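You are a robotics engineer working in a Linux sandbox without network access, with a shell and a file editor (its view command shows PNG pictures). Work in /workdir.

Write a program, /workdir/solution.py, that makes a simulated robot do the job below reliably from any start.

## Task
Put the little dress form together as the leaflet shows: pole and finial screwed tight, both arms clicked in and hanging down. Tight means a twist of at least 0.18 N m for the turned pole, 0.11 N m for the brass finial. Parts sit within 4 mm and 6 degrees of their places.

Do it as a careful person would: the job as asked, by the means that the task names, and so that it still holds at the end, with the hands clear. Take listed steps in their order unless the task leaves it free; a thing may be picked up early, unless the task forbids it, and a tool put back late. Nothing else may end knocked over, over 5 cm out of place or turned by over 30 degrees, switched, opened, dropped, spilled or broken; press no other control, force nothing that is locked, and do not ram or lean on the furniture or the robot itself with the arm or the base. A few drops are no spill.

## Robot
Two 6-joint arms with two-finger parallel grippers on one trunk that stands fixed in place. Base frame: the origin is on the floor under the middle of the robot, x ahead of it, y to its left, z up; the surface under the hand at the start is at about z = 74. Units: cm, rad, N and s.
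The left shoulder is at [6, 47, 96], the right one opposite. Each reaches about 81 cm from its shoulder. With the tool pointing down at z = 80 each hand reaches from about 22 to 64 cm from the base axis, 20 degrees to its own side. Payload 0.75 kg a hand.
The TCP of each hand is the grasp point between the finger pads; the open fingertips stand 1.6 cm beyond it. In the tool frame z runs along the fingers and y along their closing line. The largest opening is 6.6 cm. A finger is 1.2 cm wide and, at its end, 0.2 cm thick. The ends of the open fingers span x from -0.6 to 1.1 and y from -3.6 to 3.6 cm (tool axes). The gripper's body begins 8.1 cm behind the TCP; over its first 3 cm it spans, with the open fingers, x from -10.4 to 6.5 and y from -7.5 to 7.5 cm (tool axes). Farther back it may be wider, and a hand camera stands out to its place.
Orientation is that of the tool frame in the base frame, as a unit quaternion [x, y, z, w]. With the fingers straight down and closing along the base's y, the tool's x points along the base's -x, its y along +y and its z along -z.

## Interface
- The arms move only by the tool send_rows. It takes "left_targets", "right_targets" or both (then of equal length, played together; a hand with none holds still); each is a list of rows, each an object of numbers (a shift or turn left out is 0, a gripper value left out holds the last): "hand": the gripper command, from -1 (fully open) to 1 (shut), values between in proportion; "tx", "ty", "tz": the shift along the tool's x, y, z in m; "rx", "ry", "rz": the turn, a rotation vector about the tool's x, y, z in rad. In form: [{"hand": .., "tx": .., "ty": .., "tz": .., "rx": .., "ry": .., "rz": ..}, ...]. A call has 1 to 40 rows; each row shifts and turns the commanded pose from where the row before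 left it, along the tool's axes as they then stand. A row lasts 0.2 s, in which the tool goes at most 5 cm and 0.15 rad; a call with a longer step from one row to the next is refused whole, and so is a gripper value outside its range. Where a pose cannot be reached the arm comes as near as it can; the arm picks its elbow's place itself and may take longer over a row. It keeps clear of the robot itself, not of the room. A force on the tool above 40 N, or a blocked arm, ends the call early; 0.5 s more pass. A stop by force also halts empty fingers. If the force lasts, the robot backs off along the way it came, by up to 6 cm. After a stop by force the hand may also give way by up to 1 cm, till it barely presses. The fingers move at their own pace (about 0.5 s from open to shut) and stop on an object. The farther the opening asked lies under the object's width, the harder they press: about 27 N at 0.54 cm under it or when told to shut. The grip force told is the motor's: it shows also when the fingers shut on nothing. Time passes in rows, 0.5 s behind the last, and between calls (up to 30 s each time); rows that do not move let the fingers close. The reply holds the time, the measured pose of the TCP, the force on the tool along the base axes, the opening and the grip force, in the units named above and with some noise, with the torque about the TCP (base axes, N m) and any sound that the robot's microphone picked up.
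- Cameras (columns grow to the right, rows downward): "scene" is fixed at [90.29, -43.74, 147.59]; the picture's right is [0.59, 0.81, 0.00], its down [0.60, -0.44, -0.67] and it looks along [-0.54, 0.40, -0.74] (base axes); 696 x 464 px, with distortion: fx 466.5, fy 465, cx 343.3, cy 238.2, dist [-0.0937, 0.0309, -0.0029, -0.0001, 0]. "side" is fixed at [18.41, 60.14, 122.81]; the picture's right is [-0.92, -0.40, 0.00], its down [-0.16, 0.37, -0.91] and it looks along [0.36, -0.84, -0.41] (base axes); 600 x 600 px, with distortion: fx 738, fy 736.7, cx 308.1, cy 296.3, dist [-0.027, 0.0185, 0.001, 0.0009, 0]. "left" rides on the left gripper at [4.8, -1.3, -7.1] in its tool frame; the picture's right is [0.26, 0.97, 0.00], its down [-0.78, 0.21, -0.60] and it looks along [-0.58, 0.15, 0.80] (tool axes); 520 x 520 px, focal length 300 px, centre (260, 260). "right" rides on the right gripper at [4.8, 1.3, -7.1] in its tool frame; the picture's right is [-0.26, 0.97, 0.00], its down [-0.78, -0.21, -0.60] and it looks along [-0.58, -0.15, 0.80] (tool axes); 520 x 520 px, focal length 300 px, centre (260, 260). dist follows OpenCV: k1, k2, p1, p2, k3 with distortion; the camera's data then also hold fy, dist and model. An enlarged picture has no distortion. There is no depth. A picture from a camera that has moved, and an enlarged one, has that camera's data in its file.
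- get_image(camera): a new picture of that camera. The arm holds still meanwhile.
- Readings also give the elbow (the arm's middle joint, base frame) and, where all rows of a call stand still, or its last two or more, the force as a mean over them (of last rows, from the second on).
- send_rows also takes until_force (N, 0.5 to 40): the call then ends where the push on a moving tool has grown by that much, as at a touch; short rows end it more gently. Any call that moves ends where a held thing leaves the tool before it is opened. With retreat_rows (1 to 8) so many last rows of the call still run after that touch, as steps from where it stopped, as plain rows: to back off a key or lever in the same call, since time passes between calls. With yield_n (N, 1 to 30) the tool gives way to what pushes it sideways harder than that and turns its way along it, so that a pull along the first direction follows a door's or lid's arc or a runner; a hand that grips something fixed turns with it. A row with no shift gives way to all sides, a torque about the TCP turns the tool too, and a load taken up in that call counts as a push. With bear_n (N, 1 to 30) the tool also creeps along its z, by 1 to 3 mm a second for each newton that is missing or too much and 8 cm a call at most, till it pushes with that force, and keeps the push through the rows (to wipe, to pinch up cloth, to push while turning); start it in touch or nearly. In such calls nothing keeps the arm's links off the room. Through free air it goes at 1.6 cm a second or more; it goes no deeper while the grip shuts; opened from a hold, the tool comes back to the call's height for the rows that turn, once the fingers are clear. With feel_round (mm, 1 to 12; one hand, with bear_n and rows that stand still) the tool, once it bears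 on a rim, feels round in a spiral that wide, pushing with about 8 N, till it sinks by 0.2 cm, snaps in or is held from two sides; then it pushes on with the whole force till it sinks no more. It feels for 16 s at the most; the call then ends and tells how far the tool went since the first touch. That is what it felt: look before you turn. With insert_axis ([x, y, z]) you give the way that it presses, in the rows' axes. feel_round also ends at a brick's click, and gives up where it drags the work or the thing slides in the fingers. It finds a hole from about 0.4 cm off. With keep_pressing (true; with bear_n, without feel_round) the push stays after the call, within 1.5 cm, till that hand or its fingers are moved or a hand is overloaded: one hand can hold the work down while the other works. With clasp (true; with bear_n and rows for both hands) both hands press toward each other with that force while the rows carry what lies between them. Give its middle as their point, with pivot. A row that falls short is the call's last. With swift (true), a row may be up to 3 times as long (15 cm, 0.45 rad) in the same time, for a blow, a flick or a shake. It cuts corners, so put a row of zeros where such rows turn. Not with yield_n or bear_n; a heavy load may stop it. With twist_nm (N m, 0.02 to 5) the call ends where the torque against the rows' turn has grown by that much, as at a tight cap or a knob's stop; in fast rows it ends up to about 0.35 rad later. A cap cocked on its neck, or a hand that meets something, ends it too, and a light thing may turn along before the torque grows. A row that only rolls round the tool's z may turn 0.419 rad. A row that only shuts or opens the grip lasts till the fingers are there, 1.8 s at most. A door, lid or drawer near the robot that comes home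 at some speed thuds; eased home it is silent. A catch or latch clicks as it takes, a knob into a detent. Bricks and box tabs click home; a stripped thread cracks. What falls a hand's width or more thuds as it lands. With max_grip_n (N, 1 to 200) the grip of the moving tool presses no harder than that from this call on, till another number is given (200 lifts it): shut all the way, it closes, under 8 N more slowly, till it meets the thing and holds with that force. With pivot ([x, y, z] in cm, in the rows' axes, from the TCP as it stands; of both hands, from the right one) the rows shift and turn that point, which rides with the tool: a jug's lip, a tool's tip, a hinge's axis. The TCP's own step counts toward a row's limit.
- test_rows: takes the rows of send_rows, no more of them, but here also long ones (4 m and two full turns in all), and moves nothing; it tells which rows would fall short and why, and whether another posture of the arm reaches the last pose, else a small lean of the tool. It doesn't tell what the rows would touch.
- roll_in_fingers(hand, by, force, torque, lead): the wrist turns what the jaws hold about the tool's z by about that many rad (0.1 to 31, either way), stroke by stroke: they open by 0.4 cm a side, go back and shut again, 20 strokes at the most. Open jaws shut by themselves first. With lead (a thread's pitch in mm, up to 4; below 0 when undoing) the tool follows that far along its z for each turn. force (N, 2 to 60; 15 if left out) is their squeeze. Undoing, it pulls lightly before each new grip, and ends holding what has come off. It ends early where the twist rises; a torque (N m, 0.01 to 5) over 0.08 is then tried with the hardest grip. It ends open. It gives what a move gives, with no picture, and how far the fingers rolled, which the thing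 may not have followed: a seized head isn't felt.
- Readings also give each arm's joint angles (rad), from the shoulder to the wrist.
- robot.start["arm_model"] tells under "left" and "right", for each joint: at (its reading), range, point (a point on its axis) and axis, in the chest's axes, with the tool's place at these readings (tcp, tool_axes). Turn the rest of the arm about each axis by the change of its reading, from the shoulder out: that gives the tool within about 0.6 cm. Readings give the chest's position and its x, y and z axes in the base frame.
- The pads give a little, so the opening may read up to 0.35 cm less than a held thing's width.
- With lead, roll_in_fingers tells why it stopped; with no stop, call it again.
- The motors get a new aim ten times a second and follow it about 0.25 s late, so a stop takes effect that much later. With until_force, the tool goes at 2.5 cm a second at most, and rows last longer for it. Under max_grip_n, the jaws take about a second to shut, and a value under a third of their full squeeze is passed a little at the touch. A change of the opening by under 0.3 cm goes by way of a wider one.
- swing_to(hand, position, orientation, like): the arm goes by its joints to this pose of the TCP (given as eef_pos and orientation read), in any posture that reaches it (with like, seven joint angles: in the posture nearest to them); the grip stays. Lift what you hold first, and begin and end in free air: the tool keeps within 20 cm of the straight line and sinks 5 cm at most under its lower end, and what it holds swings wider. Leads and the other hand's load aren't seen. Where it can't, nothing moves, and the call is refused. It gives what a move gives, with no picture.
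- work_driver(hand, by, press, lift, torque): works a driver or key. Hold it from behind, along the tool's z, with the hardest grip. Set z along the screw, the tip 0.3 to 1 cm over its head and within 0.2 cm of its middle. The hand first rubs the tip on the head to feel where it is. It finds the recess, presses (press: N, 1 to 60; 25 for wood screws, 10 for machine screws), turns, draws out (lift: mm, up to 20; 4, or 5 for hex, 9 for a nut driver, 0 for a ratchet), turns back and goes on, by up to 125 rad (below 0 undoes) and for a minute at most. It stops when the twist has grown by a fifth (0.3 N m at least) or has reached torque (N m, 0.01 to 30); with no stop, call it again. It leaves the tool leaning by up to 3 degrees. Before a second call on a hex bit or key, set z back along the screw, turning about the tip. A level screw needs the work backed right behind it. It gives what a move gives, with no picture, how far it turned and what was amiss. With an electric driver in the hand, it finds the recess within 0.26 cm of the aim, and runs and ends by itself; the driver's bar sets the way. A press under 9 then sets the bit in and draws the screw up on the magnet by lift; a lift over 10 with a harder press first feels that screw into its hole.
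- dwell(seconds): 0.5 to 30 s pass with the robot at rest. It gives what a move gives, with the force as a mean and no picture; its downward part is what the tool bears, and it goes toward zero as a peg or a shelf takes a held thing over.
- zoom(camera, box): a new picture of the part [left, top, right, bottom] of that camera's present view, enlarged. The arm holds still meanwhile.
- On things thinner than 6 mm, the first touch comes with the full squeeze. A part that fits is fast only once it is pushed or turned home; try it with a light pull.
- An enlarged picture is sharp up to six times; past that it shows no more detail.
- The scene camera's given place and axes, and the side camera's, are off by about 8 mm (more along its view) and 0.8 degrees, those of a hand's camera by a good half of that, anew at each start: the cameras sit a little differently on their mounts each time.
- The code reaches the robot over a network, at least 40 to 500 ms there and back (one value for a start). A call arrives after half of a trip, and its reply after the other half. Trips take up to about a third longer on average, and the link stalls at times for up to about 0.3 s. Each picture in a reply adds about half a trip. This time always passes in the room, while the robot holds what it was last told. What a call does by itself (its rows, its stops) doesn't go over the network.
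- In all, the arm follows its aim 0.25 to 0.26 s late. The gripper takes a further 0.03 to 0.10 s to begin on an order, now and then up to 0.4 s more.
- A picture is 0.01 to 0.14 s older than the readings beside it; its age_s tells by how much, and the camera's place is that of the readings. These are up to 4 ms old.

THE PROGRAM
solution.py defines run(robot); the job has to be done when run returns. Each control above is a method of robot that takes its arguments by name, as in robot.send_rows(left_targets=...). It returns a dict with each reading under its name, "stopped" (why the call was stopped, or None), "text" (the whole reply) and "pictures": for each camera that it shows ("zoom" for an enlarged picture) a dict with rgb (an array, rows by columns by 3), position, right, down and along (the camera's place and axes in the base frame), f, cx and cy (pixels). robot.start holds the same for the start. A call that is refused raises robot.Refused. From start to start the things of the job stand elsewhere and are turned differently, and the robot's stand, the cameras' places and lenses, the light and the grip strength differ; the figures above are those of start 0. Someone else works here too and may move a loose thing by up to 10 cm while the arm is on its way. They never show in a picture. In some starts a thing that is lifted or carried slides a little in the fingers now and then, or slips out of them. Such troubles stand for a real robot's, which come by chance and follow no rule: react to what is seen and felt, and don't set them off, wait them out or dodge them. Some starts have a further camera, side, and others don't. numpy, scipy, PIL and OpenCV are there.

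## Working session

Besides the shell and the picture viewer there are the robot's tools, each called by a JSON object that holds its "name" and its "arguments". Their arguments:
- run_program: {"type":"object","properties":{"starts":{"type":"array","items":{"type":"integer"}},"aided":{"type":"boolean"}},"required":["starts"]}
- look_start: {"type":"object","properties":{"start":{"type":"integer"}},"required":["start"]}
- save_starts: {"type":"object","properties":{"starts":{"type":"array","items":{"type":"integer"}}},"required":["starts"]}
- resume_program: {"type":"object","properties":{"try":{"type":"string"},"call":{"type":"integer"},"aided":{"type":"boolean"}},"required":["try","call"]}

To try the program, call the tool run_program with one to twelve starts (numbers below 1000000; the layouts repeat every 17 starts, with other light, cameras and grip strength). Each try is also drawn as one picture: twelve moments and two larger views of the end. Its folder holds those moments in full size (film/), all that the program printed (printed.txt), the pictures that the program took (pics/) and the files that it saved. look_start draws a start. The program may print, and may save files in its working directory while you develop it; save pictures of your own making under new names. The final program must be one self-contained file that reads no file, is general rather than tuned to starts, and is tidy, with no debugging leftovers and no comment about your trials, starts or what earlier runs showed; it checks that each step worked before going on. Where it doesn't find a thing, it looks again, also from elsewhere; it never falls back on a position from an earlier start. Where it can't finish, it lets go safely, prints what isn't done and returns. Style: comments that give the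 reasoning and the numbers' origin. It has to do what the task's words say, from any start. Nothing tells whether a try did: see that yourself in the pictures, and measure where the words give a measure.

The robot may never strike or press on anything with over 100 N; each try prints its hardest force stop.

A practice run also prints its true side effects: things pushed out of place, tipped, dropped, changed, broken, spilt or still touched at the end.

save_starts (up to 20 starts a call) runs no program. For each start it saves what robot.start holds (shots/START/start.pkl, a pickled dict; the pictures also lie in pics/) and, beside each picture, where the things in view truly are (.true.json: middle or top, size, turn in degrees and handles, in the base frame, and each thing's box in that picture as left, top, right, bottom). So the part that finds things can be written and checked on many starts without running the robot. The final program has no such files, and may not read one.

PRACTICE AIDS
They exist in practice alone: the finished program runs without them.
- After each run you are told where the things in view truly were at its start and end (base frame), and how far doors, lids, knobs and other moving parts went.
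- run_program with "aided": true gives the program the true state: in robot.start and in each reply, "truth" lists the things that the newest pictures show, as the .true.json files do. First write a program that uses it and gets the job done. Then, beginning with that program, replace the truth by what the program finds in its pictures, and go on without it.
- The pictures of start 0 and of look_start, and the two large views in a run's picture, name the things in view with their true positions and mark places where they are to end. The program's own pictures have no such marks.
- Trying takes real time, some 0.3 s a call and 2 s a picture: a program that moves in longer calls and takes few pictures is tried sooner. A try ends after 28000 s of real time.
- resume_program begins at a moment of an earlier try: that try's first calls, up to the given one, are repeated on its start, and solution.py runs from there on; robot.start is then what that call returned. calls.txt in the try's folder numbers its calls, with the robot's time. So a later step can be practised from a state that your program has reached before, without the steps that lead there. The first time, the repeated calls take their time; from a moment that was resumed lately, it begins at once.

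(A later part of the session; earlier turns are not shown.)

```bash
cd /workdir && cat src/60_room.py
```

```text
# ---------------------------------------------------------------------------------------------
# The room: parts, what the arms have to keep clear of, and ways through it
# ---------------------------------------------------------------------------------------------
def skin_points(solids, gap=0.7):
    """Points all over the solids, about gap apart."""
    points = []
    for solid in solids:
        rows = np.arange(len(solid.z))
        for k in np.interp(np.linspace(0, solid.run[-1], int(solid.run[-1] / gap) + 2), solid.run, rows):
            count = max(1, int(2 * np.pi * np.interp(k, rows, solid.radius[:, 0]) / gap + 0.99))
            ring = solid.surface(np.full(count, k), np.arange(count) * 2 * np.pi / count)[0]
            points.append(carry(solid.pose, ring))
    return np.concatenate(points)


def hull_of(points):
    """A coarse convex solid round the points: their extremes in 26 directions."""
    directions = np.array([d for d in itertools.product((-1, 0, 1), repeat=3) if any(d)])
    return Block(points[np.unique((points @ directions.T).argmax(0))])


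def to_segments(points, a, b):
    """Distances (n, k) of k points from n segments."""
    along = b - a
    t = np.clip(((points - a[:, None]) * along[:, None]).sum(2) / (along * along).sum(1)[:, None], 0, 1)
    return np.linalg.norm(points - a[:, None] - t[..., None] * along[:, None], axis=2)


class Part(Body):
    def __init__(self, belief, name, solids, heavy=False):
        super().__init__(belief, None, np.eye(4), np.zeros(6))
        self.name, self.solids, self.heavy, self.known, self.lost = name, solids, heavy, False, False
        self.points = skin_points(solids)
        self.hull = hull_of(self.points)
        self.middle = (self.points.min(0) + self.points.max(0)) / 2
        self.size = np.linalg.norm(self.points - self.middle, axis=1).max()
        self.girth = np.median(np.ptp(self.points, axis=0)) / 2

    @property
    def centre(self):
        return carry(self.pose, self.middle)

    @property
    def corners(self):
        return carry(self.pose, self.hull.corners)

    @property
    def stuffed(self):
        return self.solids[0].colour == "linen"

    def rests(self):
        """The poses in which the part is laid out, about the table's origin, without their twins."""
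        if self.solids is ARM:
            # It lies with its peg level; the thick end lifts its axis by 0.022.
            rest = frame(UP * 0.99, about(1, np.pi / 2 - 0.022) @ about(2, np.pi / 2))
            rest = shifted(rest, -carry(rest @ ARM[0].pose, ARM[0].middle) * [1, 1, 0])
            return [frame(R=about(2, yaw)) @ rest for yaw in np.arange(45) * 8 * DEG]
        return [frame(R=about(2, yaw)) for yaw in np.arange(9 if self.stuffed else 1) * 20 * DEG]

    def falls(self):
        """The same for a part that has fallen: a flat one upside down, a long one on its side, the
        torso on its front or back. The top sinks by the angle at which two rims touch the table."""
        ways = {"turned pole": [(4, 90)], "brass finial": [(-12, 90)], "linen torso": [(-1, 90), (5, -90)],
                "pin dish": [(90, 0)], "neck cap": [(90, 0)]}
        for sunk, spin in ways.get(self.name, ()):
            fall = frame(R=about(1, (90 + sunk) * DEG) @ about(2, spin * DEG))
            fall = shifted(fall, -np.r_[carry(fall, self.solids[0].middle)[:2], carry(fall, self.points)[:, 2].min()])
            yield [frame(R=about(2, yaw)) @ fall for yaw in np.arange(1 if sunk == 90 else 45) * 8 * DEG]

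    @property
    def wrong_way_up(self):
        return self.pose[2, 0] > np.sin(28 * DEG) if self.solids is ARM else self.pose[2, 2] < -0.7

    def lose(self):
        self.put(None, self.pose, np.zeros(6))
        self.known, self.lost = False, True

    def spun(self, pose, angle):
        """The pose after a turn about the part's length."""
        return pose @ self.solids[0].pose @ frame(R=about(2, angle)) @ inverse(self.solids[0].pose)

    def twins(self, pose):
        """A stuffed part looks much the same after half a turn about its length."""
        return [pose, self.spun(pose, np.pi)] if self.stuffed else [pose]

    def loosen_spin(self, sd):
        twist = twist_between(self.local, self.spun(self.local, 0.01)) * 100 * sd * self.stuffed
        self.belief.covariance[np.ix_(self.slot, self.slot)] += np.outer(twist, twist)

    def tipped(self, tools, ends):
        """Whether these tool poses tip a heavy part so far that it would swivel in the fingers."""
        up = ends[0, 2, :3]
        limit = max(12 * DEG, angle_between(up, ends[1, 2, :3]) + 12 * DEG)
        return self.heavy and (tools[:, 2, :3] @ up).min() < np.cos(limit)

    def unsettle(self):
        """Allow for all the ways in which it can have moved: between the pads, on the table, or
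        within the play of the stud that it sits on, and with all that is under it."""
        if isinstance(self.parent, Linkage):
            self.belief.loosen(self.slot, [0.7, 0.03, 0.7, 0.01, 0.2, 0.02])
        elif self.parent is None:
            self.belief.loosen(self.slot, [0.4, 0.4, 0, 0, 0, 0.08])
        else:
            self.belief.loosen(self.slot, [0.03, 0.03, 0.1, 0.1 if self.solids is ARM else 0.008, 0.008, 0.06])
            self.parent.unsettle()
        if self.solids is not ARM or not isinstance(self.parent, Part):
            self.loosen_spin(0.25)

    @property
    def root(self):
        return self.parent.root if isinstance(self.parent, Part) else self

    def rides_on(self, other):
        node = self
        while isinstance(node, Body) and node is not other:
            node = node.parent
        return node is other


class Room:
    """Knows where things are, and plans the arms' ways between them."""
    LINK = 3.8  # radius of the arms' links
    CELL = 0.5  # of the table's map

    def __init__(self, hands, parts):
        self.hands, self.parts = hands, parts
        self.cells = grid(*BENCH, self.CELL)
        self.bare, self.clutter = np.zeros(len(self.cells), bool), np.zeros((0, 3))
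        self.reaches = np.array([[52.0, 0]])  # (x, y) as far out as the table is known to be open

    @property
    def floor(self):
        """Travel stays above the cotton reels, and above the torso's height while that is not found."""
        return TABLE_Z + (3 if all(p.known for p in self.parts if p.solids is TORSO) else 22)

    def leaflet_x(self, y):
        """The leaflet stands behind all parts, askew by a few degrees at the most."""
        return (self.reaches[:, 0] - 0.15 * np.abs(np.asarray(y)[..., None] - self.reaches[:, 1])).max(-1)

    def as_image(self, cells):
        return cells.reshape(-1, int(np.ptp(BENCH[:, 1]) / self.CELL)).astype(np.uint8)

    def pixels(self, points):
        return (points[..., 1::-1] - BENCH[0, ::-1]) / self.CELL

    def covered(self, parts, margin=0.0):
        """The table's map, marked where these parts stand."""
        image = self.as_image(np.zeros(len(self.cells)))
        for part in parts:
            cv2.fillConvexPoly(image, cv2.convexHull(np.rint(self.pixels(part.corners)).astype(np.int32)), 1)
        return cv2.distanceTransform(1 - image, cv2.DIST_L2, 5) * self.CELL <= margin

    def map_table(self, searches):
        """Find the bare table, what stands on it besides the parts, and the leaflet's foot line."""
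        shown, plain = np.zeros((2, len(self.cells)))
        for search in searches:
            search.refresh()
            seen = search.view.shows(self.cells, search.robot_screens() + self.part_screens([]))
            shown += seen
            plain += seen & pick(search.plain, search.view.project(self.cells))
        # Tall things hide what lies behind them, so a third of the views is enough.
        under_parts = self.covered(self.parts, 1.6)
        bare = cv2.morphologyEx(self.as_image(plain > shown / 3) | under_parts, cv2.MORPH_OPEN, np.ones((5, 5)))
        bare = cv2.morphologyEx(bare, cv2.MORPH_CLOSE, np.ones((3, 3)))
        islands = cv2.connectedComponents(bare, connectivity=4)[1]
        self.bare = np.isin(islands, islands[under_parts & (bare > 0)])
        outline = cv2.fillConvexPoly(0 * bare, cv2.convexHull(cv2.findNonZero(self.bare.astype(np.uint8))), 1)
        things = (cv2.erode(outline, np.ones((7, 7))) > 0) & ~self.bare & (self.as_image(shown > 0) > 0)
        things[1::2] = things[:, 1::2] = False
        # Bobbins and reels are all taken to be as high as the reels, 4.4 cm.
        self.clutter = np.vstack([self.cells[things.ravel()] + UP * z for z in (1.5, 4.4)])
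        centres = np.array([p.centre for p in self.parts])
        column, row = np.rint(self.pixels(centres)).astype(int).T
        beyond = np.pad(self.bare[row.max():, column.min():column.max()], ((0, 1), (0, 0)))
        foot_line = centres[:, 0].max() + np.median(beyond.argmin(0)) * self.CELL
        self.reaches = np.array([(max(p.corners[:, 0].max() + 1, foot_line), p.centre[1]) for p in self.parts])

    def space(self, points, but):
        """How far points over the table are from its rim and from all that stands on it."""
        free = self.bare & ~self.covered([p for p in self.parts if p.known and p not in but])
        distance = cv2.distanceTransform(np.pad(free, 1).astype(np.uint8), cv2.DIST_L2, 5) * self.CELL
        return pick(distance, self.pixels(points) + 1)

    def other(self, hand):
        return next(h for h in self.hands if h is not hand)

    def part_screens(self, but):
        return [(p.pose, p.solids) for p in self.parts if p.known and p not in but]

    def screens(self, camera, but=()):
        """All that can hide something from the camera, as (pose, solids) pairs."""
        screens = self.part_screens(but)
        for hand in self.hands:
            if hand in but:
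                continue
            palm, *fingers = hand.solids()
            screens += fingers
            if hand.camera is not camera:
                _, elbow, wrist, _ = chain(hand.shoulder, hand.joints + hand.linkage.errors[:6])
                screens += [palm] + [(frame(a, turn_between(UP, unit(b - a))), [LINK_BLOCK])
                                     for a, b in ((wrist, elbow), (elbow, hand.shoulder))]
        return screens

    def furniture(self, points):
        """Distance from the robot's own plate and from the leaflet, which leans back."""
        x, y, z = np.moveaxis(points, -1, 0)
        plate = np.maximum(x - 19, z - 83.5)
        leaflet = np.maximum(0.9 * (self.leaflet_x(y) + 0.45 * (z - TABLE_Z) - x), z - TABLE_Z - 27)
        return np.minimum(plate, leaflet)

    def obstacles(self, hand, but):
        """Points with radii: the parts, the clutter and the other arm."""
        points = [self.clutter] + [carry(p.pose, p.points) for p in self.parts
                                   if p.known and p not in but and not p.rides_on(hand.linkage)]
        radii = [np.zeros(sum(map(len, points)))]
        other = self.other(hand)
        if other not in but:
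            _, elbow, wrist, _ = chain(other.shoulder, other.joints + other.linkage.errors[:6])
            links = np.vstack([np.linspace(other.shoulder, elbow, 12), np.linspace(elbow, wrist, 12)])
            shell = np.vstack([carry(pose, s.shell) for pose, solids in other.solids() for s in solids])
            points += [links, shell]
            radii += [np.full(len(links), self.LINK + 1), np.full(len(shell), 0.5)]
        return np.vstack(points), np.concatenate(radii)

    def clearance(self, *arguments, **options):
        return self.clearances(*arguments, **options).min(0)

    def clearances(self, hand, postures, gap=None, load=None, but=(), floor=TABLE_Z, enough=5.0):
        """For each posture, how far the arm stays above the floor and, up to `enough`, from all else.
        `load` is a list of (part, its pose in the tool); what the hand holds now, if left out."""
        postures = np.atleast_2d(postures)
        tools = hand.linkage.tool(postures)
        _, elbows, wrists, _ = chain(hand.shoulder, postures + hand.linkage.errors[:6])
        if load is None:
            load = [(p, inverse(hand.pose) @ p.pose) for p in self.parts if p.rides_on(hand.linkage)]
        pieces = [(pose, s) for pose, solids in hand.solids(np.eye(4), gap) for s in solids]
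        pieces += [(pose, part.hull) for part, pose in load]
        corners = np.vstack([carry(pose, s.corners) for pose, s in pieces])
        corners = np.einsum("nij,kj->nki", tools[:, :3, :3], corners) + tools[:, None, :3, 3]
        links = np.linspace(elbows, wrists, 4).swapaxes(0, 1)
        height = np.minimum(corners[..., 2].min(1), links[..., 2].min(1) - self.LINK) - floor
        clear = np.minimum(self.furniture(corners).min(1), self.furniture(links).min(1) - self.LINK).clip(max=enough)
        points, radii = self.obstacles(hand, [*but, *(part for part, _ in load)])
        if len(points):
            clear = np.minimum(clear, (to_segments(points, elbows, wrists) - radii).min(1) - self.LINK)
            local = np.einsum("nki,nij->nkj", points - tools[:, None, :3, 3], tools[:, :3, :3])
            for pose, solid in pieces:
                box_of = carry(pose, solid.corners)
                pad = enough + radii[:, None]
                i, k = np.nonzero(((local > box_of.min(0) - pad) & (local < box_of.max(0) + pad)).all(2))
                np.minimum.at(clear, i, solid.distance(carry(inverse(pose), local[i, k])) - radii[k])
        return np.array([height, clear])

    def raised(self, hand, q, height):
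        """A posture with the tool higher up, drawn in and tipped outward as far as that takes."""
        pose = hand.linkage.tool(q)
        outward = level(heading(pose[:3, 3] - hand.shoulder))
        for inward, tip in [(0, 0), (0.3, 0.015), (0.6, 0.03), (0.9, 0.045)]:
            twist = height * np.r_[UP - inward * outward, tip * np.cross(outward, UP)]
            for higher in hand.postures(nudged(pose, twist)):
                if np.abs(higher - q).max() < 0.6 + 0.04 * height:
                    return higher
        return None

    def plan(self, hand, goal, gap=None, margin=2.5):
        """Waypoints to goal. Near either end the way may be as tight as that end is."""
        start, floor = hand.joints, self.floor
        gap = max(hand.gap, gap or 0)
        ends = hand.linkage.tool(np.array([start, goal]))
        at_ends = self.clearances(hand, [start, goal], gap, floor=floor)

        def free(a, b):
            line = np.linspace(a, b, int(np.abs((b - a) * [60, 60, 45, 20, 20, 12]).sum() / 2.5) + 2)
            tools = hand.linkage.tool(line)
            away = (np.linalg.norm(tools[:, None, :3, 3] - ends[:, :3, 3], axis=2)
                    + 3 * np.linalg.norm(tools[:, None, :3, :3] - ends[:, :3, :3], axis=(2, 3)))
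            needed = np.minimum(margin, (at_ends[:, None] - 0.3 + 0.15 * away).min(2))
            if a[4] * b[4] < 0:  # the swing through the straight wrist wants more room
                needed[:, np.abs(line[:, 4]) < hand.STRAIGHT] *= 2
            if roomy(line[1:]).min() < min(roomy(start), 0):
                return False
            if hand.held is not None:
                stalls = hand.held.solids is FOOT and b[1] < a[1] - 0.01 and strain(line).max() > hand.strength + 0.3
                if stalls or hand.held.tipped(tools, ends):
                    return False
            return all((self.clearances(hand, line[i::4], gap, floor=floor, enough=needed.max()) >= needed[:, i::4]).all()
                       for i in range(min(4, len(line))))

        def free_back(a, b):
            return free(b, a)

        if free(start, goal):
            return [goal]
        outs, ins = [start], [goal]
        for height in (4, 9, 15, 22, 30):
            for ladder, joins in ((outs, free), (ins, free_back)):
                higher = self.raised(hand, ladder[0], height)
                if higher is not None and joins(ladder[-1], higher):
                    ladder.append(higher)
                    for i, j in itertools.product(range(len(outs)), range(len(ins))):
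                        if (outs[i] is higher or ins[j] is higher) and free(outs[i], ins[j]):
                            return self.shortened(outs[:i + 1] + ins[j::-1], free)
        # Two trees of random postures grow toward each other.
        random, trees = np.random.default_rng(0), [[outs[:i + 1] for i in range(len(outs))],
                                                   [ins[:i + 1] for i in range(len(ins))]]
        for attempt in range(150):
            q = np.clip((start + goal) / 2 + [0, -0.4, 0, 0, 0, 0] + random.normal(size=6) * 0.45,
                        JOINT_LOW + [0.1, 0.1, 0.5, 0.1, 0.1, 0.1], JOINT_HIGH - 0.1)
            q[4] = np.copysign(max(abs(q[4]), hand.STRAIGHT), q[4])
            joined = []
            for tree, joins in zip(trees, (free, free_back)):
                branch = min(tree, key=lambda b: np.abs(b[-1] - q).sum())
                if joins(branch[-1], q):
                    tree.append(branch + [q])
                    joined.append(branch)
            if len(joined) == 2:
                return self.shortened(joined[0] + [q] + joined[1][::-1], free)
        raise Trouble(f"no free way for the {hand.side} arm")

    @staticmethod
    def shortened(way, free):
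        short = [way[0]]
        for i in range(1, len(way) - 1):
            if not free(short[-1], way[i + 1]):
                short.append(way[i])
        return short[1:] + way[-1:]


LINK_BLOCK = box((-3, 3), (-3, 3), (-3, FOREARM + 3))
```

```bash
cd /workdir && cat src/80_skills.py
```

```text
# ---------------------------------------------------------------------------------------------
# Handling: picking parts up and putting them down
# ---------------------------------------------------------------------------------------------
# Where each part is held: height on its axis, width there, and how far beyond the TCP.
HOLDS = {"iron foot": (3.2, 0.58, 0.8), "pin dish": (0.85, 5.57, 1.0), "turned pole": (4.2, 2.55, 1.1),
         "brass collar": (0.75, 3.0, 1.0), "linen torso": (19.3, 2.7, 0.9), "neck cap": (0.7, 3.06, 1.0),
         "brass finial": (1.9, 2.4, 0.5), "padded arm": (-3.0, 2.0, 0.9)}
# To be shifted only, a padded arm is held at its balance point, or lower if that is out of reach.
ARM_HOLDS = [(-6, 1.8, 0.9), (-9, 1.6, 0.9), (-12, 1.4, 0.9)]
# A torso that has fallen is held at its waist, which just goes between the open fingers.
WAIST = (8.2, 6.1, 1.1)
YAWS = np.arange(24) * 15 * DEG


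class Grasp:
    """The tool's pose in a part's frame, and the postures to take and to leave the part."""

    def __init__(self, local, width, cost):
        self.local, self.width, self.cost = local, width, cost
        self.gap = min(width + 2.2, OPEN)


Move = namedtuple("Move", "cost hand grasp goal taking leaving")
# seat: the part's final pose in the base's frame; out: the way off it, in the same frame;
# entry: how far out the tip meets the mouth; mouth: where they meet, in the base's frame;
# loose: how far out a threaded part comes to rest before it is turned.
Mate = namedtuple("Mate", "base seat out entry mouth loose")
PEG = 0.98


def stacked(base, seat, top, loose=0.0):
    """The seat and the stud's top are heights on the base."""
    return Mate(base, frame(UP * seat), UP, top - seat, UP * top, loose)


def awkwardness(q):
    """The wrist is least exact when nearly straight, and a rolled forearm settles slowly."""
    return 0.3 * abs(q[3]) + 0.08 * abs(q[5]) + 3 * max(0.45 - abs(q[4]), 0) + 0.3 * (q[4] < 0) + max(0.7 - q[2], 0)


class Handler:
    def __init__(self, robot):
        robot = Link(robot)
        self.robot, self.belief = robot, Belief()
        self.hands = self.left, self.right = [Hand(robot, self.belief, side) for side in SHOULDER]
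        shapes = [("iron foot", FOOT, True), ("pin dish", DISH), ("turned pole", POLE), ("brass collar", COLLAR),
                  ("linen torso", TORSO, True), ("neck cap", CAP), ("brass finial", FINIAL),
                  ("padded arm", ARM), ("padded arm", ARM)]
        self.parts = [Part(self.belief, *shape) for shape in shapes]
        self.foot, self.dish, self.pole, self.collar, self.torso, self.cap, self.finial, *self.arms = self.parts
        self.mates = {self.dish: stacked(self.foot, 2.2, 4), self.pole: stacked(self.foot, 2.6, 4, 0.4),
                      self.collar: stacked(self.pole, 6.5, 12.6), self.torso: stacked(self.pole, 7.88, 12.6),
                      self.cap: stacked(self.torso, 20, 21.9), self.finial: stacked(self.torso, 21, 21.9, 0.46)}
        self.room = Room(self.hands, self.parts)
        self.sight = Sight(robot, self.belief, self.room)

    def socket(self, side):
        mouth = SOCKET * [side, 1, 1]
        return Mate(self.torso, frame(mouth, about(2, np.pi * (side > 0))), np.array([side, 0, 0.0]), PEG, mouth, 0.0)

    def stack(self):
        return [part for part in self.parts if part.rides_on(self.foot)]

    def grasps(self, part, pitches=range(-180, 180, 10), hold=None, leans=(0, 0.3, -0.3)):
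        """Ways to hold a part across its axis, the fingers pitched against it by so many degrees.
        What lies is pinched from above, or with the hand leaning to a side."""
        upward, azimuths = (part.pose @ part.solids[0].pose)[2, :3], YAWS
        if abs(upward[2]) < 0.7:
            if part is self.torso:
                hold, pitches, leans = WAIST, [p for p in pitches if 50 <= abs(p) <= 120], (*leans, 0.55, -0.55)
            azimuths = heading(upward) + np.add.outer([0, np.pi], leans).ravel()
        height, width, beyond = hold or HOLDS[part.name]
        ground = TABLE_Z + (self.mates[self.dish].seat[2, 3] if part is self.foot else 0)
        grasps = []
        for pitch, azimuth in itertools.product(pitches, azimuths):
            R = tool_axes(azimuth, pitch * DEG)
            tool = part.pose @ part.solids[0].pose @ frame(UP * height - R[:, 2] * beyond, R)
            if tool[2, 2] < 0.05:
                # The fingertips stay off the ground, the lower one of a leaning hand only just.
                aslant = abs(tool[2, 1]) * (width / 2 + 1.1)
                too_low = ground + max(0.22, 0.05 + aslant) - carry(tool, FINGERS[1].corners)[:, 2].min()
                local = inverse(part.pose) @ shifted(tool, UP * max(too_low, 0))
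                if min(block.distance(carry(inverse(local), part.points)).min() for block in PALM) > 0.2:
                    lean = angle_between(tool[:3, 2], -UP)
                    cost = 0.3 * lean if part is self.torso else 1.2 * lean + 1.5 * aslant
                    grasps.append(Grasp(local, width, cost + 0.2 * max(-6 - height, 0)))
        return grasps

    @staticmethod
    def stand_off(pose, part, tool):
        """How far the tool backs along its fingers till they are well clear of the part."""
        local = carry(inverse(tool) @ pose, part.points)
        return np.clip(TIP + 2.5 - local[np.abs(local[:, 0]) < 2, 2].min(initial=0), 5, 12)

    def rate(self, hand, tools, gap, load, but):
        """(cost, postures) for running through tool poses; None if out of reach or blocked."""
        for q in sorted(hand.postures(tools[0]), key=awkwardness):
            postures = [q]
            try:
                for tool in tools[1:]:
                    postures.append(hand.posture(tool, postures[-1], 0.05))
            except Trouble:
                continue
            # The fingertips may come close to the table; nothing else should come close to anything.
            clear = self.room.clearance(hand, postures, gap, load, [*but, self.room.other(hand)], TABLE_Z - 1.5, 2).min()
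            palm = carry(tools[0], np.vstack([block.corners for block in PALM]))[:, 2].min() - TABLE_Z
            clear = min(clear, palm - 0.5)
            if clear > 0.4:
                return awkwardness(q) + 0.8 * max(1.6 - clear, 0) ** 2, postures
        return None

    def run_up(self, hand, part, tool):
        """Far out, the shoulder cannot lift the iron foot. This is the shortest free way to draw
        it nearer over the table first, or None."""
        if part is not self.foot:
            return np.zeros(3)
        outline = carry(part.pose, part.points[part.points[:, 2] < 0.5])
        for length, swing in itertools.product((0, 2, 4, 6, 9, 12), (0, 0.4, -0.4, 0.8, -0.8)):
            draw = length * level(heading(hand.shoulder - tool[:3, 3]) + swing)
            if any(strain(q) < hand.strength for q in hand.postures(shifted(tool, draw))) and \
                    (length == 0 or self.room.space(outline + np.linspace(draw, 0 * draw, 4, False)[:, None], [part]).min() > 0.8):
                return draw
        return None

    def rate_arrival(self, hand, part, local, gap, goal, approach, fine, but):
        """The rating of a part's arrival at goal against the vector `approach`, given in the goal's
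        axes, with the tool at `local` in the part's frame. `fine` work there is unsteady with a
        stretched elbow, and needs some way left in every joint."""
        tool = goal @ local
        rated = self.rate(hand, [tool, tool @ frame((0, 0, -4)), goal @ frame(approach) @ local], gap, [], [part, *but])
        if rated is None:
            return None
        cost, postures = rated
        spare = np.minimum(postures - JOINT_LOW, JOINT_HIGH - postures).min()
        cost += fine * (5 * max(1.1 - postures[-1][2], 0) + 4 * max(0.35 - spare, 0))
        return cost + 1.5 * (part is self.foot) * max(strain(postures[0]) - hand.strength - 2, 0), postures

    def deliver(self, hand, goals, approach, fine=False, but=()):
        """The cheapest move of the held part to one of the goals, as it now lies in the fingers."""
        part, moves = hand.held, []
        for cost, goal in goals:
            rated = self.rate_arrival(hand, part, inverse(part.local), min(hand.gap + 2.2, OPEN), goal, approach, fine, but)
            if rated:
                moves.append(Move(cost + rated[0], hand, None, goal, None, rated[1]))
        if not moves:
            raise Trouble(f"the {hand.side} arm cannot set the {part.name} down as it holds it")
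        return min(moves, key=lambda move: move.cost)

    def choose(self, part, grasps, goals, approach, hands, fine=False, but=()):
        """The cheapest way to take the part to one of the goals, (cost, pose) pairs."""
        quick, exact, options = {}, {}, []

        def at_least(hand, tool):
            key = hand.side, (tool.round(2) + 0).tobytes()
            if key not in quick:
                quick[key] = min(map(awkwardness, hand.postures(tool)), default=np.inf)
            return quick[key], key

        for hand, grasp in itertools.product(hands, grasps):
            taking, take_key = at_least(hand, part.pose @ grasp.local)
            for cost, goal in goals if taking < np.inf else ():
                leaving, leave_key = at_least(hand, goal @ grasp.local)
                if leaving < np.inf:
                    options.append((grasp.cost + cost + taking + leaving, cost, hand, grasp, goal, take_key, leave_key))
        best = None
        for bound, cost, hand, grasp, goal, take_key, leave_key in sorted(options, key=lambda option: option[0]):
            if best is not None and bound >= best.cost:
                break
            if take_key not in exact:
                tool = part.pose @ grasp.local
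                back, draw = self.stand_off(part.pose, part, tool), self.run_up(hand, part, tool)
                rated = draw is not None and self.rate(
                    hand, [tool, shifted(tool, draw + UP * 3), tool @ frame((0, 0, -back / 2)), tool @ frame((0, 0, -back))],
                    grasp.gap, [], [part])
                exact[take_key] = rated and (rated[0] + 0.2 * np.linalg.norm(draw), rated[1])
            if exact[take_key] and leave_key not in exact:
                exact[leave_key] = self.rate_arrival(hand, part, grasp.local, grasp.gap, goal, approach, fine, but)
            if exact[take_key] and exact[leave_key]:
                (taking_cost, taking), (leaving_cost, leaving) = exact[take_key], exact[leave_key]
                cost += grasp.cost + taking_cost + leaving_cost
                if best is None or cost < best.cost:
                    way = hand.linkage.tool(np.linspace(taking[1], leaving[-1], 7))
                    if not part.tipped(way, way[[0, -1]]):
                        best = Move(cost, hand, grasp, goal, taking, leaving)
        return best

    def park(self, hand):
        """Folded up in front of its own shoulder, the arm is out of the other's way."""
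        posture = np.array([-0.3 * np.sign(hand.shoulder[1]), -0.45, 1.9, 0, 1.35, 0])
        if np.abs(posture - hand.joints).max() > 0.1:
            hand.travel(self.room.plan(hand, posture))

    def go(self, hand, postures, gap=None):
        """Go to the last of the postures. The other arm gives way if it is near any of them."""
        other = self.room.other(hand)
        with_other, without = (self.room.clearance(hand, postures, OPEN, [], [*self.parts, *but], 0).min()
                               for but in ([], [other]))
        if not other.shut and with_other < min(without, 4):
            self.park(other)
        try:
            way = self.room.plan(hand, postures[-1], gap)
        except Trouble:
            if other.shut:
                raise
            self.park(other)
            way = self.room.plan(hand, postures[-1], gap)
        hand.travel(way, gap)

    def close_on(self, hand, part, grasp, postures):
        """Approach, look again, and close the fingers."""
        self.go(hand, postures, OPEN)
        if part.parent is None:
            part.loosen_spin(0.2)
        for back in (1.8, 0):
            if not self.sight.look(hand.camera, part)[0] and back:
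                raise Trouble(f"the {part.name} is not where it was")
            tool = part.pose @ grasp.local
            if np.linalg.norm(twist_between(tool, hand.linkage.tool(postures[0]))[3:]) > 15 * DEG:
                raise Trouble(f"the {part.name} has turned")
            if back:
                hand.settle(tool @ frame((0, 0, -self.stand_off(part.pose, part, tool))), 0.3, 1)
                hand.grip(grasp.gap)
                hand.glide(tool @ frame((0, 0, -back)))
        for back in (1.2, 0.6, 0.25, 0, 0, 0):
            left = hand.feed(tool @ frame((0, 0, -back)), gain=0.7)
            if not back and np.linalg.norm(left) < 0.15:
                break
        hand.grip(0)
        if not -0.5 < hand.gap - grasp.width < 0.3:
            raise Trouble(f"the fingers closed to {hand.gap:.1f} cm on the {part.name}")

    def take(self, part, move):
        """Pick the part up. It then rides on the hand."""
        hand, grasp = move.hand, move.grasp
        self.close_on(hand, part, grasp, move.taking)
        hand.taken_from = part.pose
        self.attach(hand, part, grasp)
        start, end = hand.linkage.tool(np.array(move.taking[:2]))[:, :3, 3]
        lifted = shifted(hand.pose, end - start)
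        if np.linalg.norm(end[:2] - start[:2]) > 1:
            hand.glide(shifted(lifted, -UP * 2.2), 0.5)
        hand.glide(lifted)
        hand.settle(lifted, 0.6, 2)
        if hand.pose[2, 3] < lifted[2, 3] - 1.5:
            hand.strength = min(hand.strength, strain(hand.joints)) - 0.5
            raise Trouble(f"the {hand.side} arm does not get the {part.name} up")
        # The pads are 1.3 cm wide at their ends; what has slid by half of that may soon fall.
        held_at = carry(grasp.local, (0, 0, 1))
        before = carry(part.local, held_at)
        self.sight.look(hand.camera, part)
        if np.linalg.norm(carry(part.local, held_at) - before) > 0.6:
            self.stand(hand, frame(np.r_[part.pose[:2, 3], hand.taken_from[2, 3]], hand.taken_from[:3, :3]))
            raise Trouble(f"the {part.name} has slid in the fingers")

    def attach(self, hand, part, grasp):
        """The jaws centre the part between them and set it parallel to their faces."""
        doubt = self.sight.doubt(part, hand.linkage)
        in_tool = inverse(hand.pose) @ part.pose
        axis = (in_tool @ part.solids[0].pose)[:3, 2]
        in_tool[:3, :3] = turn_between(axis, unit(axis * [1, 0, 1])) @ in_tool[:3, :3]
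        in_tool[1, 3] -= carry(in_tool, grasp.local[:3, 3] + grasp.local[:3, 2])[1]
        part.put(hand.linkage, hand.pose @ in_tool, [doubt + 0.08, 0.08, doubt + 0.08, 0.02, 0.03, 0.02])
        part.loosen_spin(0.25)  # closing fingers can roll it
        hand.held = part

    def tool_for(self, hand, pose):
        """Where the tool has to be for the part that it holds to be at pose."""
        return pose @ inverse(hand.held.local)

    def let_go(self, hand, parent, pose, sd, opening=1.2):
        """Open the fingers a little and back off along them."""
        part = hand.held
        hand.grip(hand.gap + opening)
        part.put(parent, pose, sd)
        hand.held = hand.way_out = hand.taken_from = None
        self.back_off(hand, part)

    def release(self, hand, part):
        hand.grip(hand.gap + 1.6)
        self.back_off(hand, part)

    def back_off(self, hand, part):
        back = self.stand_off(part.pose, part, hand.pose)
        for share in (1, 0.7, 0.4):
            try:
                path = hand.line(hand.pose @ frame((0, 0, -back * share)), 1.5)
            except Trouble:
                continue
            return hand.follow(path)

    def put_down(self, part, move):
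        self.go(move.hand, move.leaving)
        self.sight.look(move.hand.camera, part)
        for height in (2, 1.4, 0.9):
            move.hand.feed(self.tool_for(move.hand, shifted(move.goal, UP * height)), gain=0.7)
        self.stand(move.hand, move.goal)

    def stand(self, hand, pose):
        """Lower the held part till the table takes it, and let go."""
        part = hand.held
        hand.push(self.tool_for(hand, shifted(pose, UP * -2)), 8 if part is self.foot else 3.5)
        standing = frame(np.r_[part.pose[:2, 3], pose[2, 3]], pose[:3, :3])
        hand.relax()
        self.let_go(hand, None, standing, [0.3, 0.3, 0.01, 0.001, 0.001, 0.05], 2.2)
        part.loosen_spin(0.5 if part in self.arms else 0.15)
        self.sight.look(hand.camera, part)
```

```bash
cd /workdir && cat src/82_survey.py src/84_carrying.py
```

```text
# ---------------------------------------------------------------------------------------------
# Surveying: finding the parts, and learning the arms' errors from the same pictures
# ---------------------------------------------------------------------------------------------
LAID_OUT = grid(BENCH[0] + [5, 12], BENCH[1] - [7, 12], 4)  # where a fixed camera is zoomed to


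class Surveyor(Handler):
    def view_from(self, hand, target, distance, swing=0.0, elevation=65, roll=0.0):
        """A wide view of the table round target, from the hand's own side; a list of one or none."""
        target, other = np.r_[target[:2], TABLE_Z + 1], self.room.other(hand)
        if not other.shut:
            self.park(other)
        dislike = from_about(heading(hand.shoulder - target) + swing, elevation * DEG)
        low = [part for part in self.parts if part is not self.torso or np.linalg.norm(part.pose[:3, 3] - target) < 7]
        if hand.shut or not self.sight.aim(hand, target, distance, dislike, (roll,), low):
            return []
        return [self.sight.scan(hand.camera)]

    def wide_views(self):
        """Views of the whole bench, each from another place."""
        for hand in self.hands:
            if not hand.shut:
                self.park(hand)
        for camera in self.sight.fixed:
            yield self.sight.scan(camera, LAID_OUT)
        for x, swing, elevation, distance in ((41, 0, 65, 40), (50, 0.8, 50, 32), (34, -0.8, 75, 30)):
            for hand in self.hands:
                for y in np.sign(hand.shoulder[1]) * np.array([17, -10]):
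                    yield from self.view_from(hand, (x, y), distance, swing, elevation)

    def calibration_views(self, hand):
        """Rolled both ways and from three sides: that tells the joints' offsets apart."""
        middle = np.mean([p.centre for p in self.parts if p.known and not p.stuffed], 0)
        middle[1] += 4 * np.sign(hand.shoulder[1])
        for view in ((26, 0, 65, 1.3), (24, 0.7, 40), (24, -0.7, 40), (26, 0, 65, -1.3), (28, 0, 25)):
            yield from self.view_from(hand, middle, *view)

    def gather(self, parts, searches, views, least=0):
        """Take views till these parts are found."""
        while True:
            for part in parts if len(searches) >= least else ():
                if not part.known:
                    self.sight.find(part, searches[::-1])
            missing = [part.name for part in parts if not part.known]
            if not missing:
                return
            search = next(views, None)
            if search is None:
                raise Trouble(f"the {missing[0]} is nowhere to be seen")
            searches.append(search)

    def anchored(self, views):
        """Views are tied to each other by the parts that nothing else resembles."""
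        for search in views:
            for part in (self.foot, self.dish, self.pole):
                if not part.known and self.sight.find(part, [search], 0.7):
                    self.belief.loosen(part.slot, [3, 3, 0, 0, 0, 0])
                    fit = Fit(search.view, part.solids, part.pose, FOUND_PRIOR, search.robot_screens())
                    self.sight.take_in(search.view, part, fit)
                    search.seen[part] = True
            if any(search.seen.values()):
                yield search

    def survey(self):
        for hand in self.hands:
            higher = self.room.raised(hand, hand.joints, TABLE_Z + 32 - hand.pose[2, 3])
            if hand.pose[2, 3] < TABLE_Z + 30 and higher is not None:
                hand.travel([higher])
        searches, views = [], self.anchored(self.wide_views())
        standing = sorted((p for p in self.parts if p not in self.arms), key=lambda p: -p.girth)
        self.gather(standing, searches, views, len(self.sight.fixed) + 4)
        close = [search for hand in self.hands[::-1] for search in self.calibration_views(hand)]
        # The padded arms stand out little from the table, so they wait for all these views.
        searches[:0] = close
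        self.gather(self.arms, searches, views)
        for arm in self.arms:
            self.check_side(arm)
        self.room.map_table(searches)

    def check_side(self, arm):
        """Look straight down on a padded arm, to see on which side its peg is."""
        hand = min(self.hands, key=lambda h: np.linalg.norm(h.shoulder - arm.centre))
        for search in self.view_from(hand, arm.pose[:3, 3], 20, 0, 80):
            if self.sight.find(arm, [search], 0.7, sweep=False):
                arm.loosen_spin(0.6 * arm.lost)
                self.sight.measure(search.view, arm)

    def glance(self):
        """Look round if the fixed cameras miss a loose part in its place."""
        seen = [self.sight.measure_all(self.sight.snap(camera, LAID_OUT, 2)) for camera in self.sight.fixed]
        if any(p.parent is None and {verdicts.get(p) for verdicts in seen} - {None} == {False} for p in self.parts):
            self.look_round()

    def look_round(self):
        """See that the loose parts are still in their places, and search for those that are not."""
        loose = sorted((p for p in self.parts if p.parent is None), key=lambda p: -p.girth)
        searches, views = [], (search for search in self.wide_views() if any(search.seen.values()))
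        for search in views:
            searches.append(search)
            verdicts = {p: [s.seen.get(p) for s in searches] for p in loose if p.known}
            if len(searches) >= 3 and all(v.count(True) + v.count(False) for v in verdicts.values()):
                break
        for part in loose:
            if part.known and not any(search.seen.get(part) for search in searches):
                part.lose()
        lost = [arm for arm in self.arms if not arm.known]
        self.gather(loose, searches, itertools.chain(views, self.wide_views()))
        for arm in lost:
            self.check_side(arm)
# ---------------------------------------------------------------------------------------------
# Making room, and shifting parts to where the hand that needs them reaches well
# ---------------------------------------------------------------------------------------------
HANDY = 2.6  # a move that costs more is worth a stop on the way
OFF_SHOULDER = (-3.5, 0, 0)  # where a padded arm arrives, in its seat's axes
MEETINGS = np.array([[40.0, 0, 98], [36, -10, 98], [36, 10, 98]])  # both hands reach there, lying level


class Carrier(Surveyor):
    def resting(self, part, spot, yaw):
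        """The part's pose when it lies as laid out, with its middle over spot. A padded arm gets
        its peg level on the nearer side, as far as a hand that leans by 0.7 rad brings it."""
        rest = part.rests()[0]
        if part in self.arms:
            upward = -part.local[2, :3] if isinstance(part.parent, Linkage) else part.pose[2, :3]
            roll = np.arctan2(upward[0], upward[1])
            rest = part.spun(rest, np.clip(np.pi * np.round(roll / np.pi), roll - 0.7, roll + 0.7))
        return frame(spot, about(2, yaw)) @ rest

    def fitter_of(self, part):
        return self.helper if part in self.arms else self.worker

    def free_places(self, part, carrier, count=8):
        """(cost, pose) pairs on the bare table, clear of the work, within the carrier's reach and
        as near as may be to where the part's fitter works best, 44 cm from its shoulder."""
        spots, yaws = grid(*BENCH, 2), YAWS[::2 if part in self.arms else 24]
        outlines = np.array([carry(self.resting(part, np.zeros(3), yaw), part.points[::7]) for yaw in yaws])
        outlines = spots[:, None, None] + outlines
        space = self.room.space(outlines, [part]).min(2)
        near, far = (np.linalg.norm((spots - h.shoulder)[:, :2], axis=1)[:, None] for h in (self.fitter_of(part), carrier))
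        cost = 0.05 * np.abs(near - 44) + 0.1 * np.maximum(far - 56, 0) + 3 / (space + 0.01)
        # The gripper's bracket sweeps 12.5 cm round the pole, at the height of the torso's chest.
        from_work = np.linalg.norm((outlines - self.place)[..., :2], axis=3).min(2)
        cost[np.minimum(space, from_work - (11 if part is self.torso else 6.5)) < 2] = np.inf
        places, taken = [], []
        for i in np.argsort(cost.min(1)):
            if cost[i].min() < np.inf and len(taken) < count and all(np.linalg.norm(spots[i] - t) > 4 for t in taken):
                taken.append(spots[i])
                turns = zip(cost[i], yaws) if part in self.arms else ((cost[i, 0], yaw) for yaw in YAWS)
                places += [(c, self.resting(part, spots[i], yaw)) for c, yaw in turns if c < np.inf]
        return places

    def shift(self, part, move):
        self.take(part, move)
        self.put_down(part, self.deliver(move.hand, [(0, move.goal)], UP * 3))

    def stops(self, part):
        """Each hand's cheapest moves that set the part down on a free place."""
        grasps = self.grasps(part)
        if part in self.arms:
            grasps = [grasp for hold in ARM_HOLDS for grasp in self.grasps(part, hold=hold)]
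        for hand in self.hands:
            places = self.free_places(part, hand)
            for _ in range(3):
                move = self.choose(part, grasps, places, UP * 3, [hand])
                if move is None:
                    break
                yield move
                places = [(cost, pose) for cost, pose in places
                          if np.linalg.norm(carry(pose, part.middle) - carry(move.goal, part.middle)) > 3]

    def set_aside(self, part):
        move = min(self.stops(part), key=lambda move: move.cost, default=None)
        if move is None:
            raise Trouble(f"there is no place for the {part.name}")
        self.shift(part, move)

    def put_back(self, hand):
        """Set the held part down on a free place or where it was, with the grip that it has."""
        part = hand.held
        if part is self.foot and part.pose[2, 3] < TABLE_Z + 2:
            return self.stand(hand, self.resting(part, np.r_[part.pose[:2, 3], TABLE_Z], heading(part.pose[:3, 0])))
        places = self.free_places(part, hand) + [(2, hand.taken_from)] * (hand.taken_from is not None)
        self.put_down(part, self.deliver(hand, places, UP * 3))

    def turn_over(self, part):
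        """A flat part that lies upside down goes from hand to hand, and the second takes it from its underside."""
        here, moves = part.local, []
        part.local = self.resting(part, self.place, 0)
        seconds = self.grasps(part, (0,))
        part.local = here
        for giver, taker in (self.hands, self.hands[::-1]):
            goals = []
            for spot, swing, pitch, roll in itertools.product(MEETINGS, (-0.4, 0, 0.4), (1.0, 1.5), YAWS[::3]):
                tool = frame(spot, tool_axes(heading(giver.shoulder - taker.shoulder) + swing, pitch, roll))
                rated = self.rate(taker, [tool, tool @ frame((0, 0, -6))], OPEN, [], [part])
                if rated:
                    goals += [(rated[0], tool @ inverse(grasp.local)) for grasp in seconds[:2]]
            moves.append(self.choose(part, [g for g in self.grasps(part) if g.cost < 0.7], goals, UP * 0, [giver]))
        move = min(filter(None, moves), key=lambda move: move.cost, default=None)
        if move is None:
            raise Trouble(f"no hand can turn the {part.name} over")
        giver, taker, options = move.hand, self.room.other(move.hand), []
        self.take(part, move)
        self.go(giver, move.leaving)
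        for grasp in seconds:
            tool = part.pose @ grasp.local
            rated = self.rate(taker, [tool @ frame((0, 0, -back)) for back in (0, 3, 6)], grasp.gap, [], [part])
            if rated:
                apart = self.room.clearance(taker, rated[1], grasp.gap, [], [part], enough=1).min()
                options += [(rated[0] - 3 * apart, grasp, rated[1])] * bool(apart > -0.2)
        if not options:
            raise Trouble(f"the {taker.side} hand does not get at the {part.name}")
        _, grasp, postures = min(options, key=lambda option: option[0])
        self.close_on(taker, part, grasp, postures)
        self.attach(taker, part, grasp)
        giver.held = giver.taken_from = None
        self.release(giver, part)
        self.sight.look(giver.camera, part)
        self.put_back(taker)

    def best_stop(self, part, chooser, least):
        """The stop on the way, if any, after which the chooser's move costs less than `least`."""
        best, here = None, part.local
        for stop in self.stops(part):
            part.local = stop.goal
            onward = chooser()
            part.local = here
            if onward is not None and onward.cost + 0.3 * max(stop.cost - HANDY, 0) < least:
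                best, least = stop, onward.cost + 0.3 * max(stop.cost - HANDY, 0)
        return best

    def arrange(self, part, chooser, needed=True):
        """The move that chooser finds, after a stop on the way where that makes it much easier.
        If there is none and it is needed, the neighbour that is to blame is set aside."""
        self.glance()
        if part.wrong_way_up:
            (self.set_aside if part in self.arms else self.turn_over)(part)
        direct = chooser()
        if direct is None or direct.cost > HANDY:
            stop = self.best_stop(part, chooser, np.inf if direct is None else direct.cost - 0.5)
            if stop is not None:
                self.shift(part, stop)
                direct = chooser()
        if direct is not None or not needed:
            return direct
        neighbours = [p for p in self.parts if p.known and p.parent is None and p not in (part, self.foot)]
        for other in sorted(neighbours, key=lambda p: np.linalg.norm(p.centre - part.centre) - p.size)[:3]:
            other.known = False
            to_blame = chooser() or self.best_stop(part, chooser, np.inf)
            other.known = True
            if to_blame:
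                self.set_aside(other)
                direct = self.arrange(part, chooser, False)
                if direct is not None:
                    return direct
        raise Trouble(f"no hand can bring the {part.name} to its place")

    def plan_work(self):
        """Choose where to build. The finial ends up 34 cm high, and a hand gets straight down onto
        it only 41 to 47 cm from its shoulder; the other hand reaches there from up to 73 cm.
        Each part that has to be shifted, being in the way or too far from its hand, costs about 1."""
        spots, options = grid(*BENCH, 1), []
        spots = spots[self.room.space(spots, self.parts) > 6]
        for hand, other in (self.hands, self.hands[::-1]):
            near, far = (np.linalg.norm((spots - h.shoulder)[:, :2], axis=1) for h in (hand, other))
            relays = sum(np.linalg.norm((p.centre - (other if p in self.arms else hand).shoulder)[:2]) > 62
                         for p in self.parts)
            for spot, a, b in zip(spots, near, far):
                if 41 < a < 47 and b < 73:
                    gaps = {p: np.linalg.norm((carry(p.pose, p.points) - spot)[:, :2], axis=1).min()
                            - (13 if p is self.torso else 7.5) for p in self.parts if p is not self.foot}
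                    in_way = [p for p in gaps if gaps[p] < 0]
                    cost = 0.15 * abs(a - 44) + 0.08 * abs(b - 68) + sum(1 + p.heavy for p in in_way) \
                        + 0.7 * relays + 0.1 * sum(max(3 - abs(gap), 0) for gap in gaps.values())
                    options.append((cost, hand, spot, in_way))
        if not options:
            raise Trouble("there is no place to build the form")
        _, self.worker, self.place, in_way = min(options, key=lambda option: option[0])
        self.helper = self.room.other(self.worker)
        return in_way

    def shoulders(self):
        """A padded arm's seat for each way in which the torso can be turned."""
        return [frame(self.torso.pose[:3, 3], about(2, yaw)) @ self.socket(1).seat for yaw in YAWS]

    def fetch_arm(self, arm):
        """The helper's move that takes a padded arm to the shoulder of the torso, turned to suit.
        The fingers close in line with the peg, and the camera, toward the arm's upper end, sees it."""
        grasps = [] if arm.wrong_way_up else self.grasps(arm, (-100, -90, -80), leans=(0,))
        goals = [(0, seat) for seat in self.shoulders()]
        return self.choose(arm, grasps, goals, OFF_SHOULDER, [self.helper], True, self.stack())

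    def as_if_built(self, action):
        """The action's result with the form standing in its place."""
        saved = self.belief.save()
        self.foot.put(None, frame(self.place), np.zeros(6))
        for part, mate in self.mates.items():
            part.put(mate.base, mate.base.pose @ mate.seat, np.zeros(6))
        result = action()
        self.belief.restore(saved)
        return result

    def lay_arms_ready(self):
        """Once the torso is on, it is in the way of shifting the padded arms."""
        for arm in sorted(self.arms, key=lambda a: np.linalg.norm(a.centre - self.helper.shoulder)):
            self.arrange(arm, lambda: self.as_if_built(lambda: self.fetch_arm(arm)), False)

    def set_foot(self):
        for part in self.plan_work():
            self.set_aside(part)
        self.lay_arms_ready()
        if np.linalg.norm((self.foot.pose[:3, 3] - self.place)[:2]) > 1.5:
            goals = [(0, frame(self.place, about(2, yaw))) for yaw in YAWS]
            self.shift(self.foot, self.arrange(self.foot, lambda: self.choose(
                self.foot, self.grasps(self.foot), goals, UP * 3, self.hands)))
```

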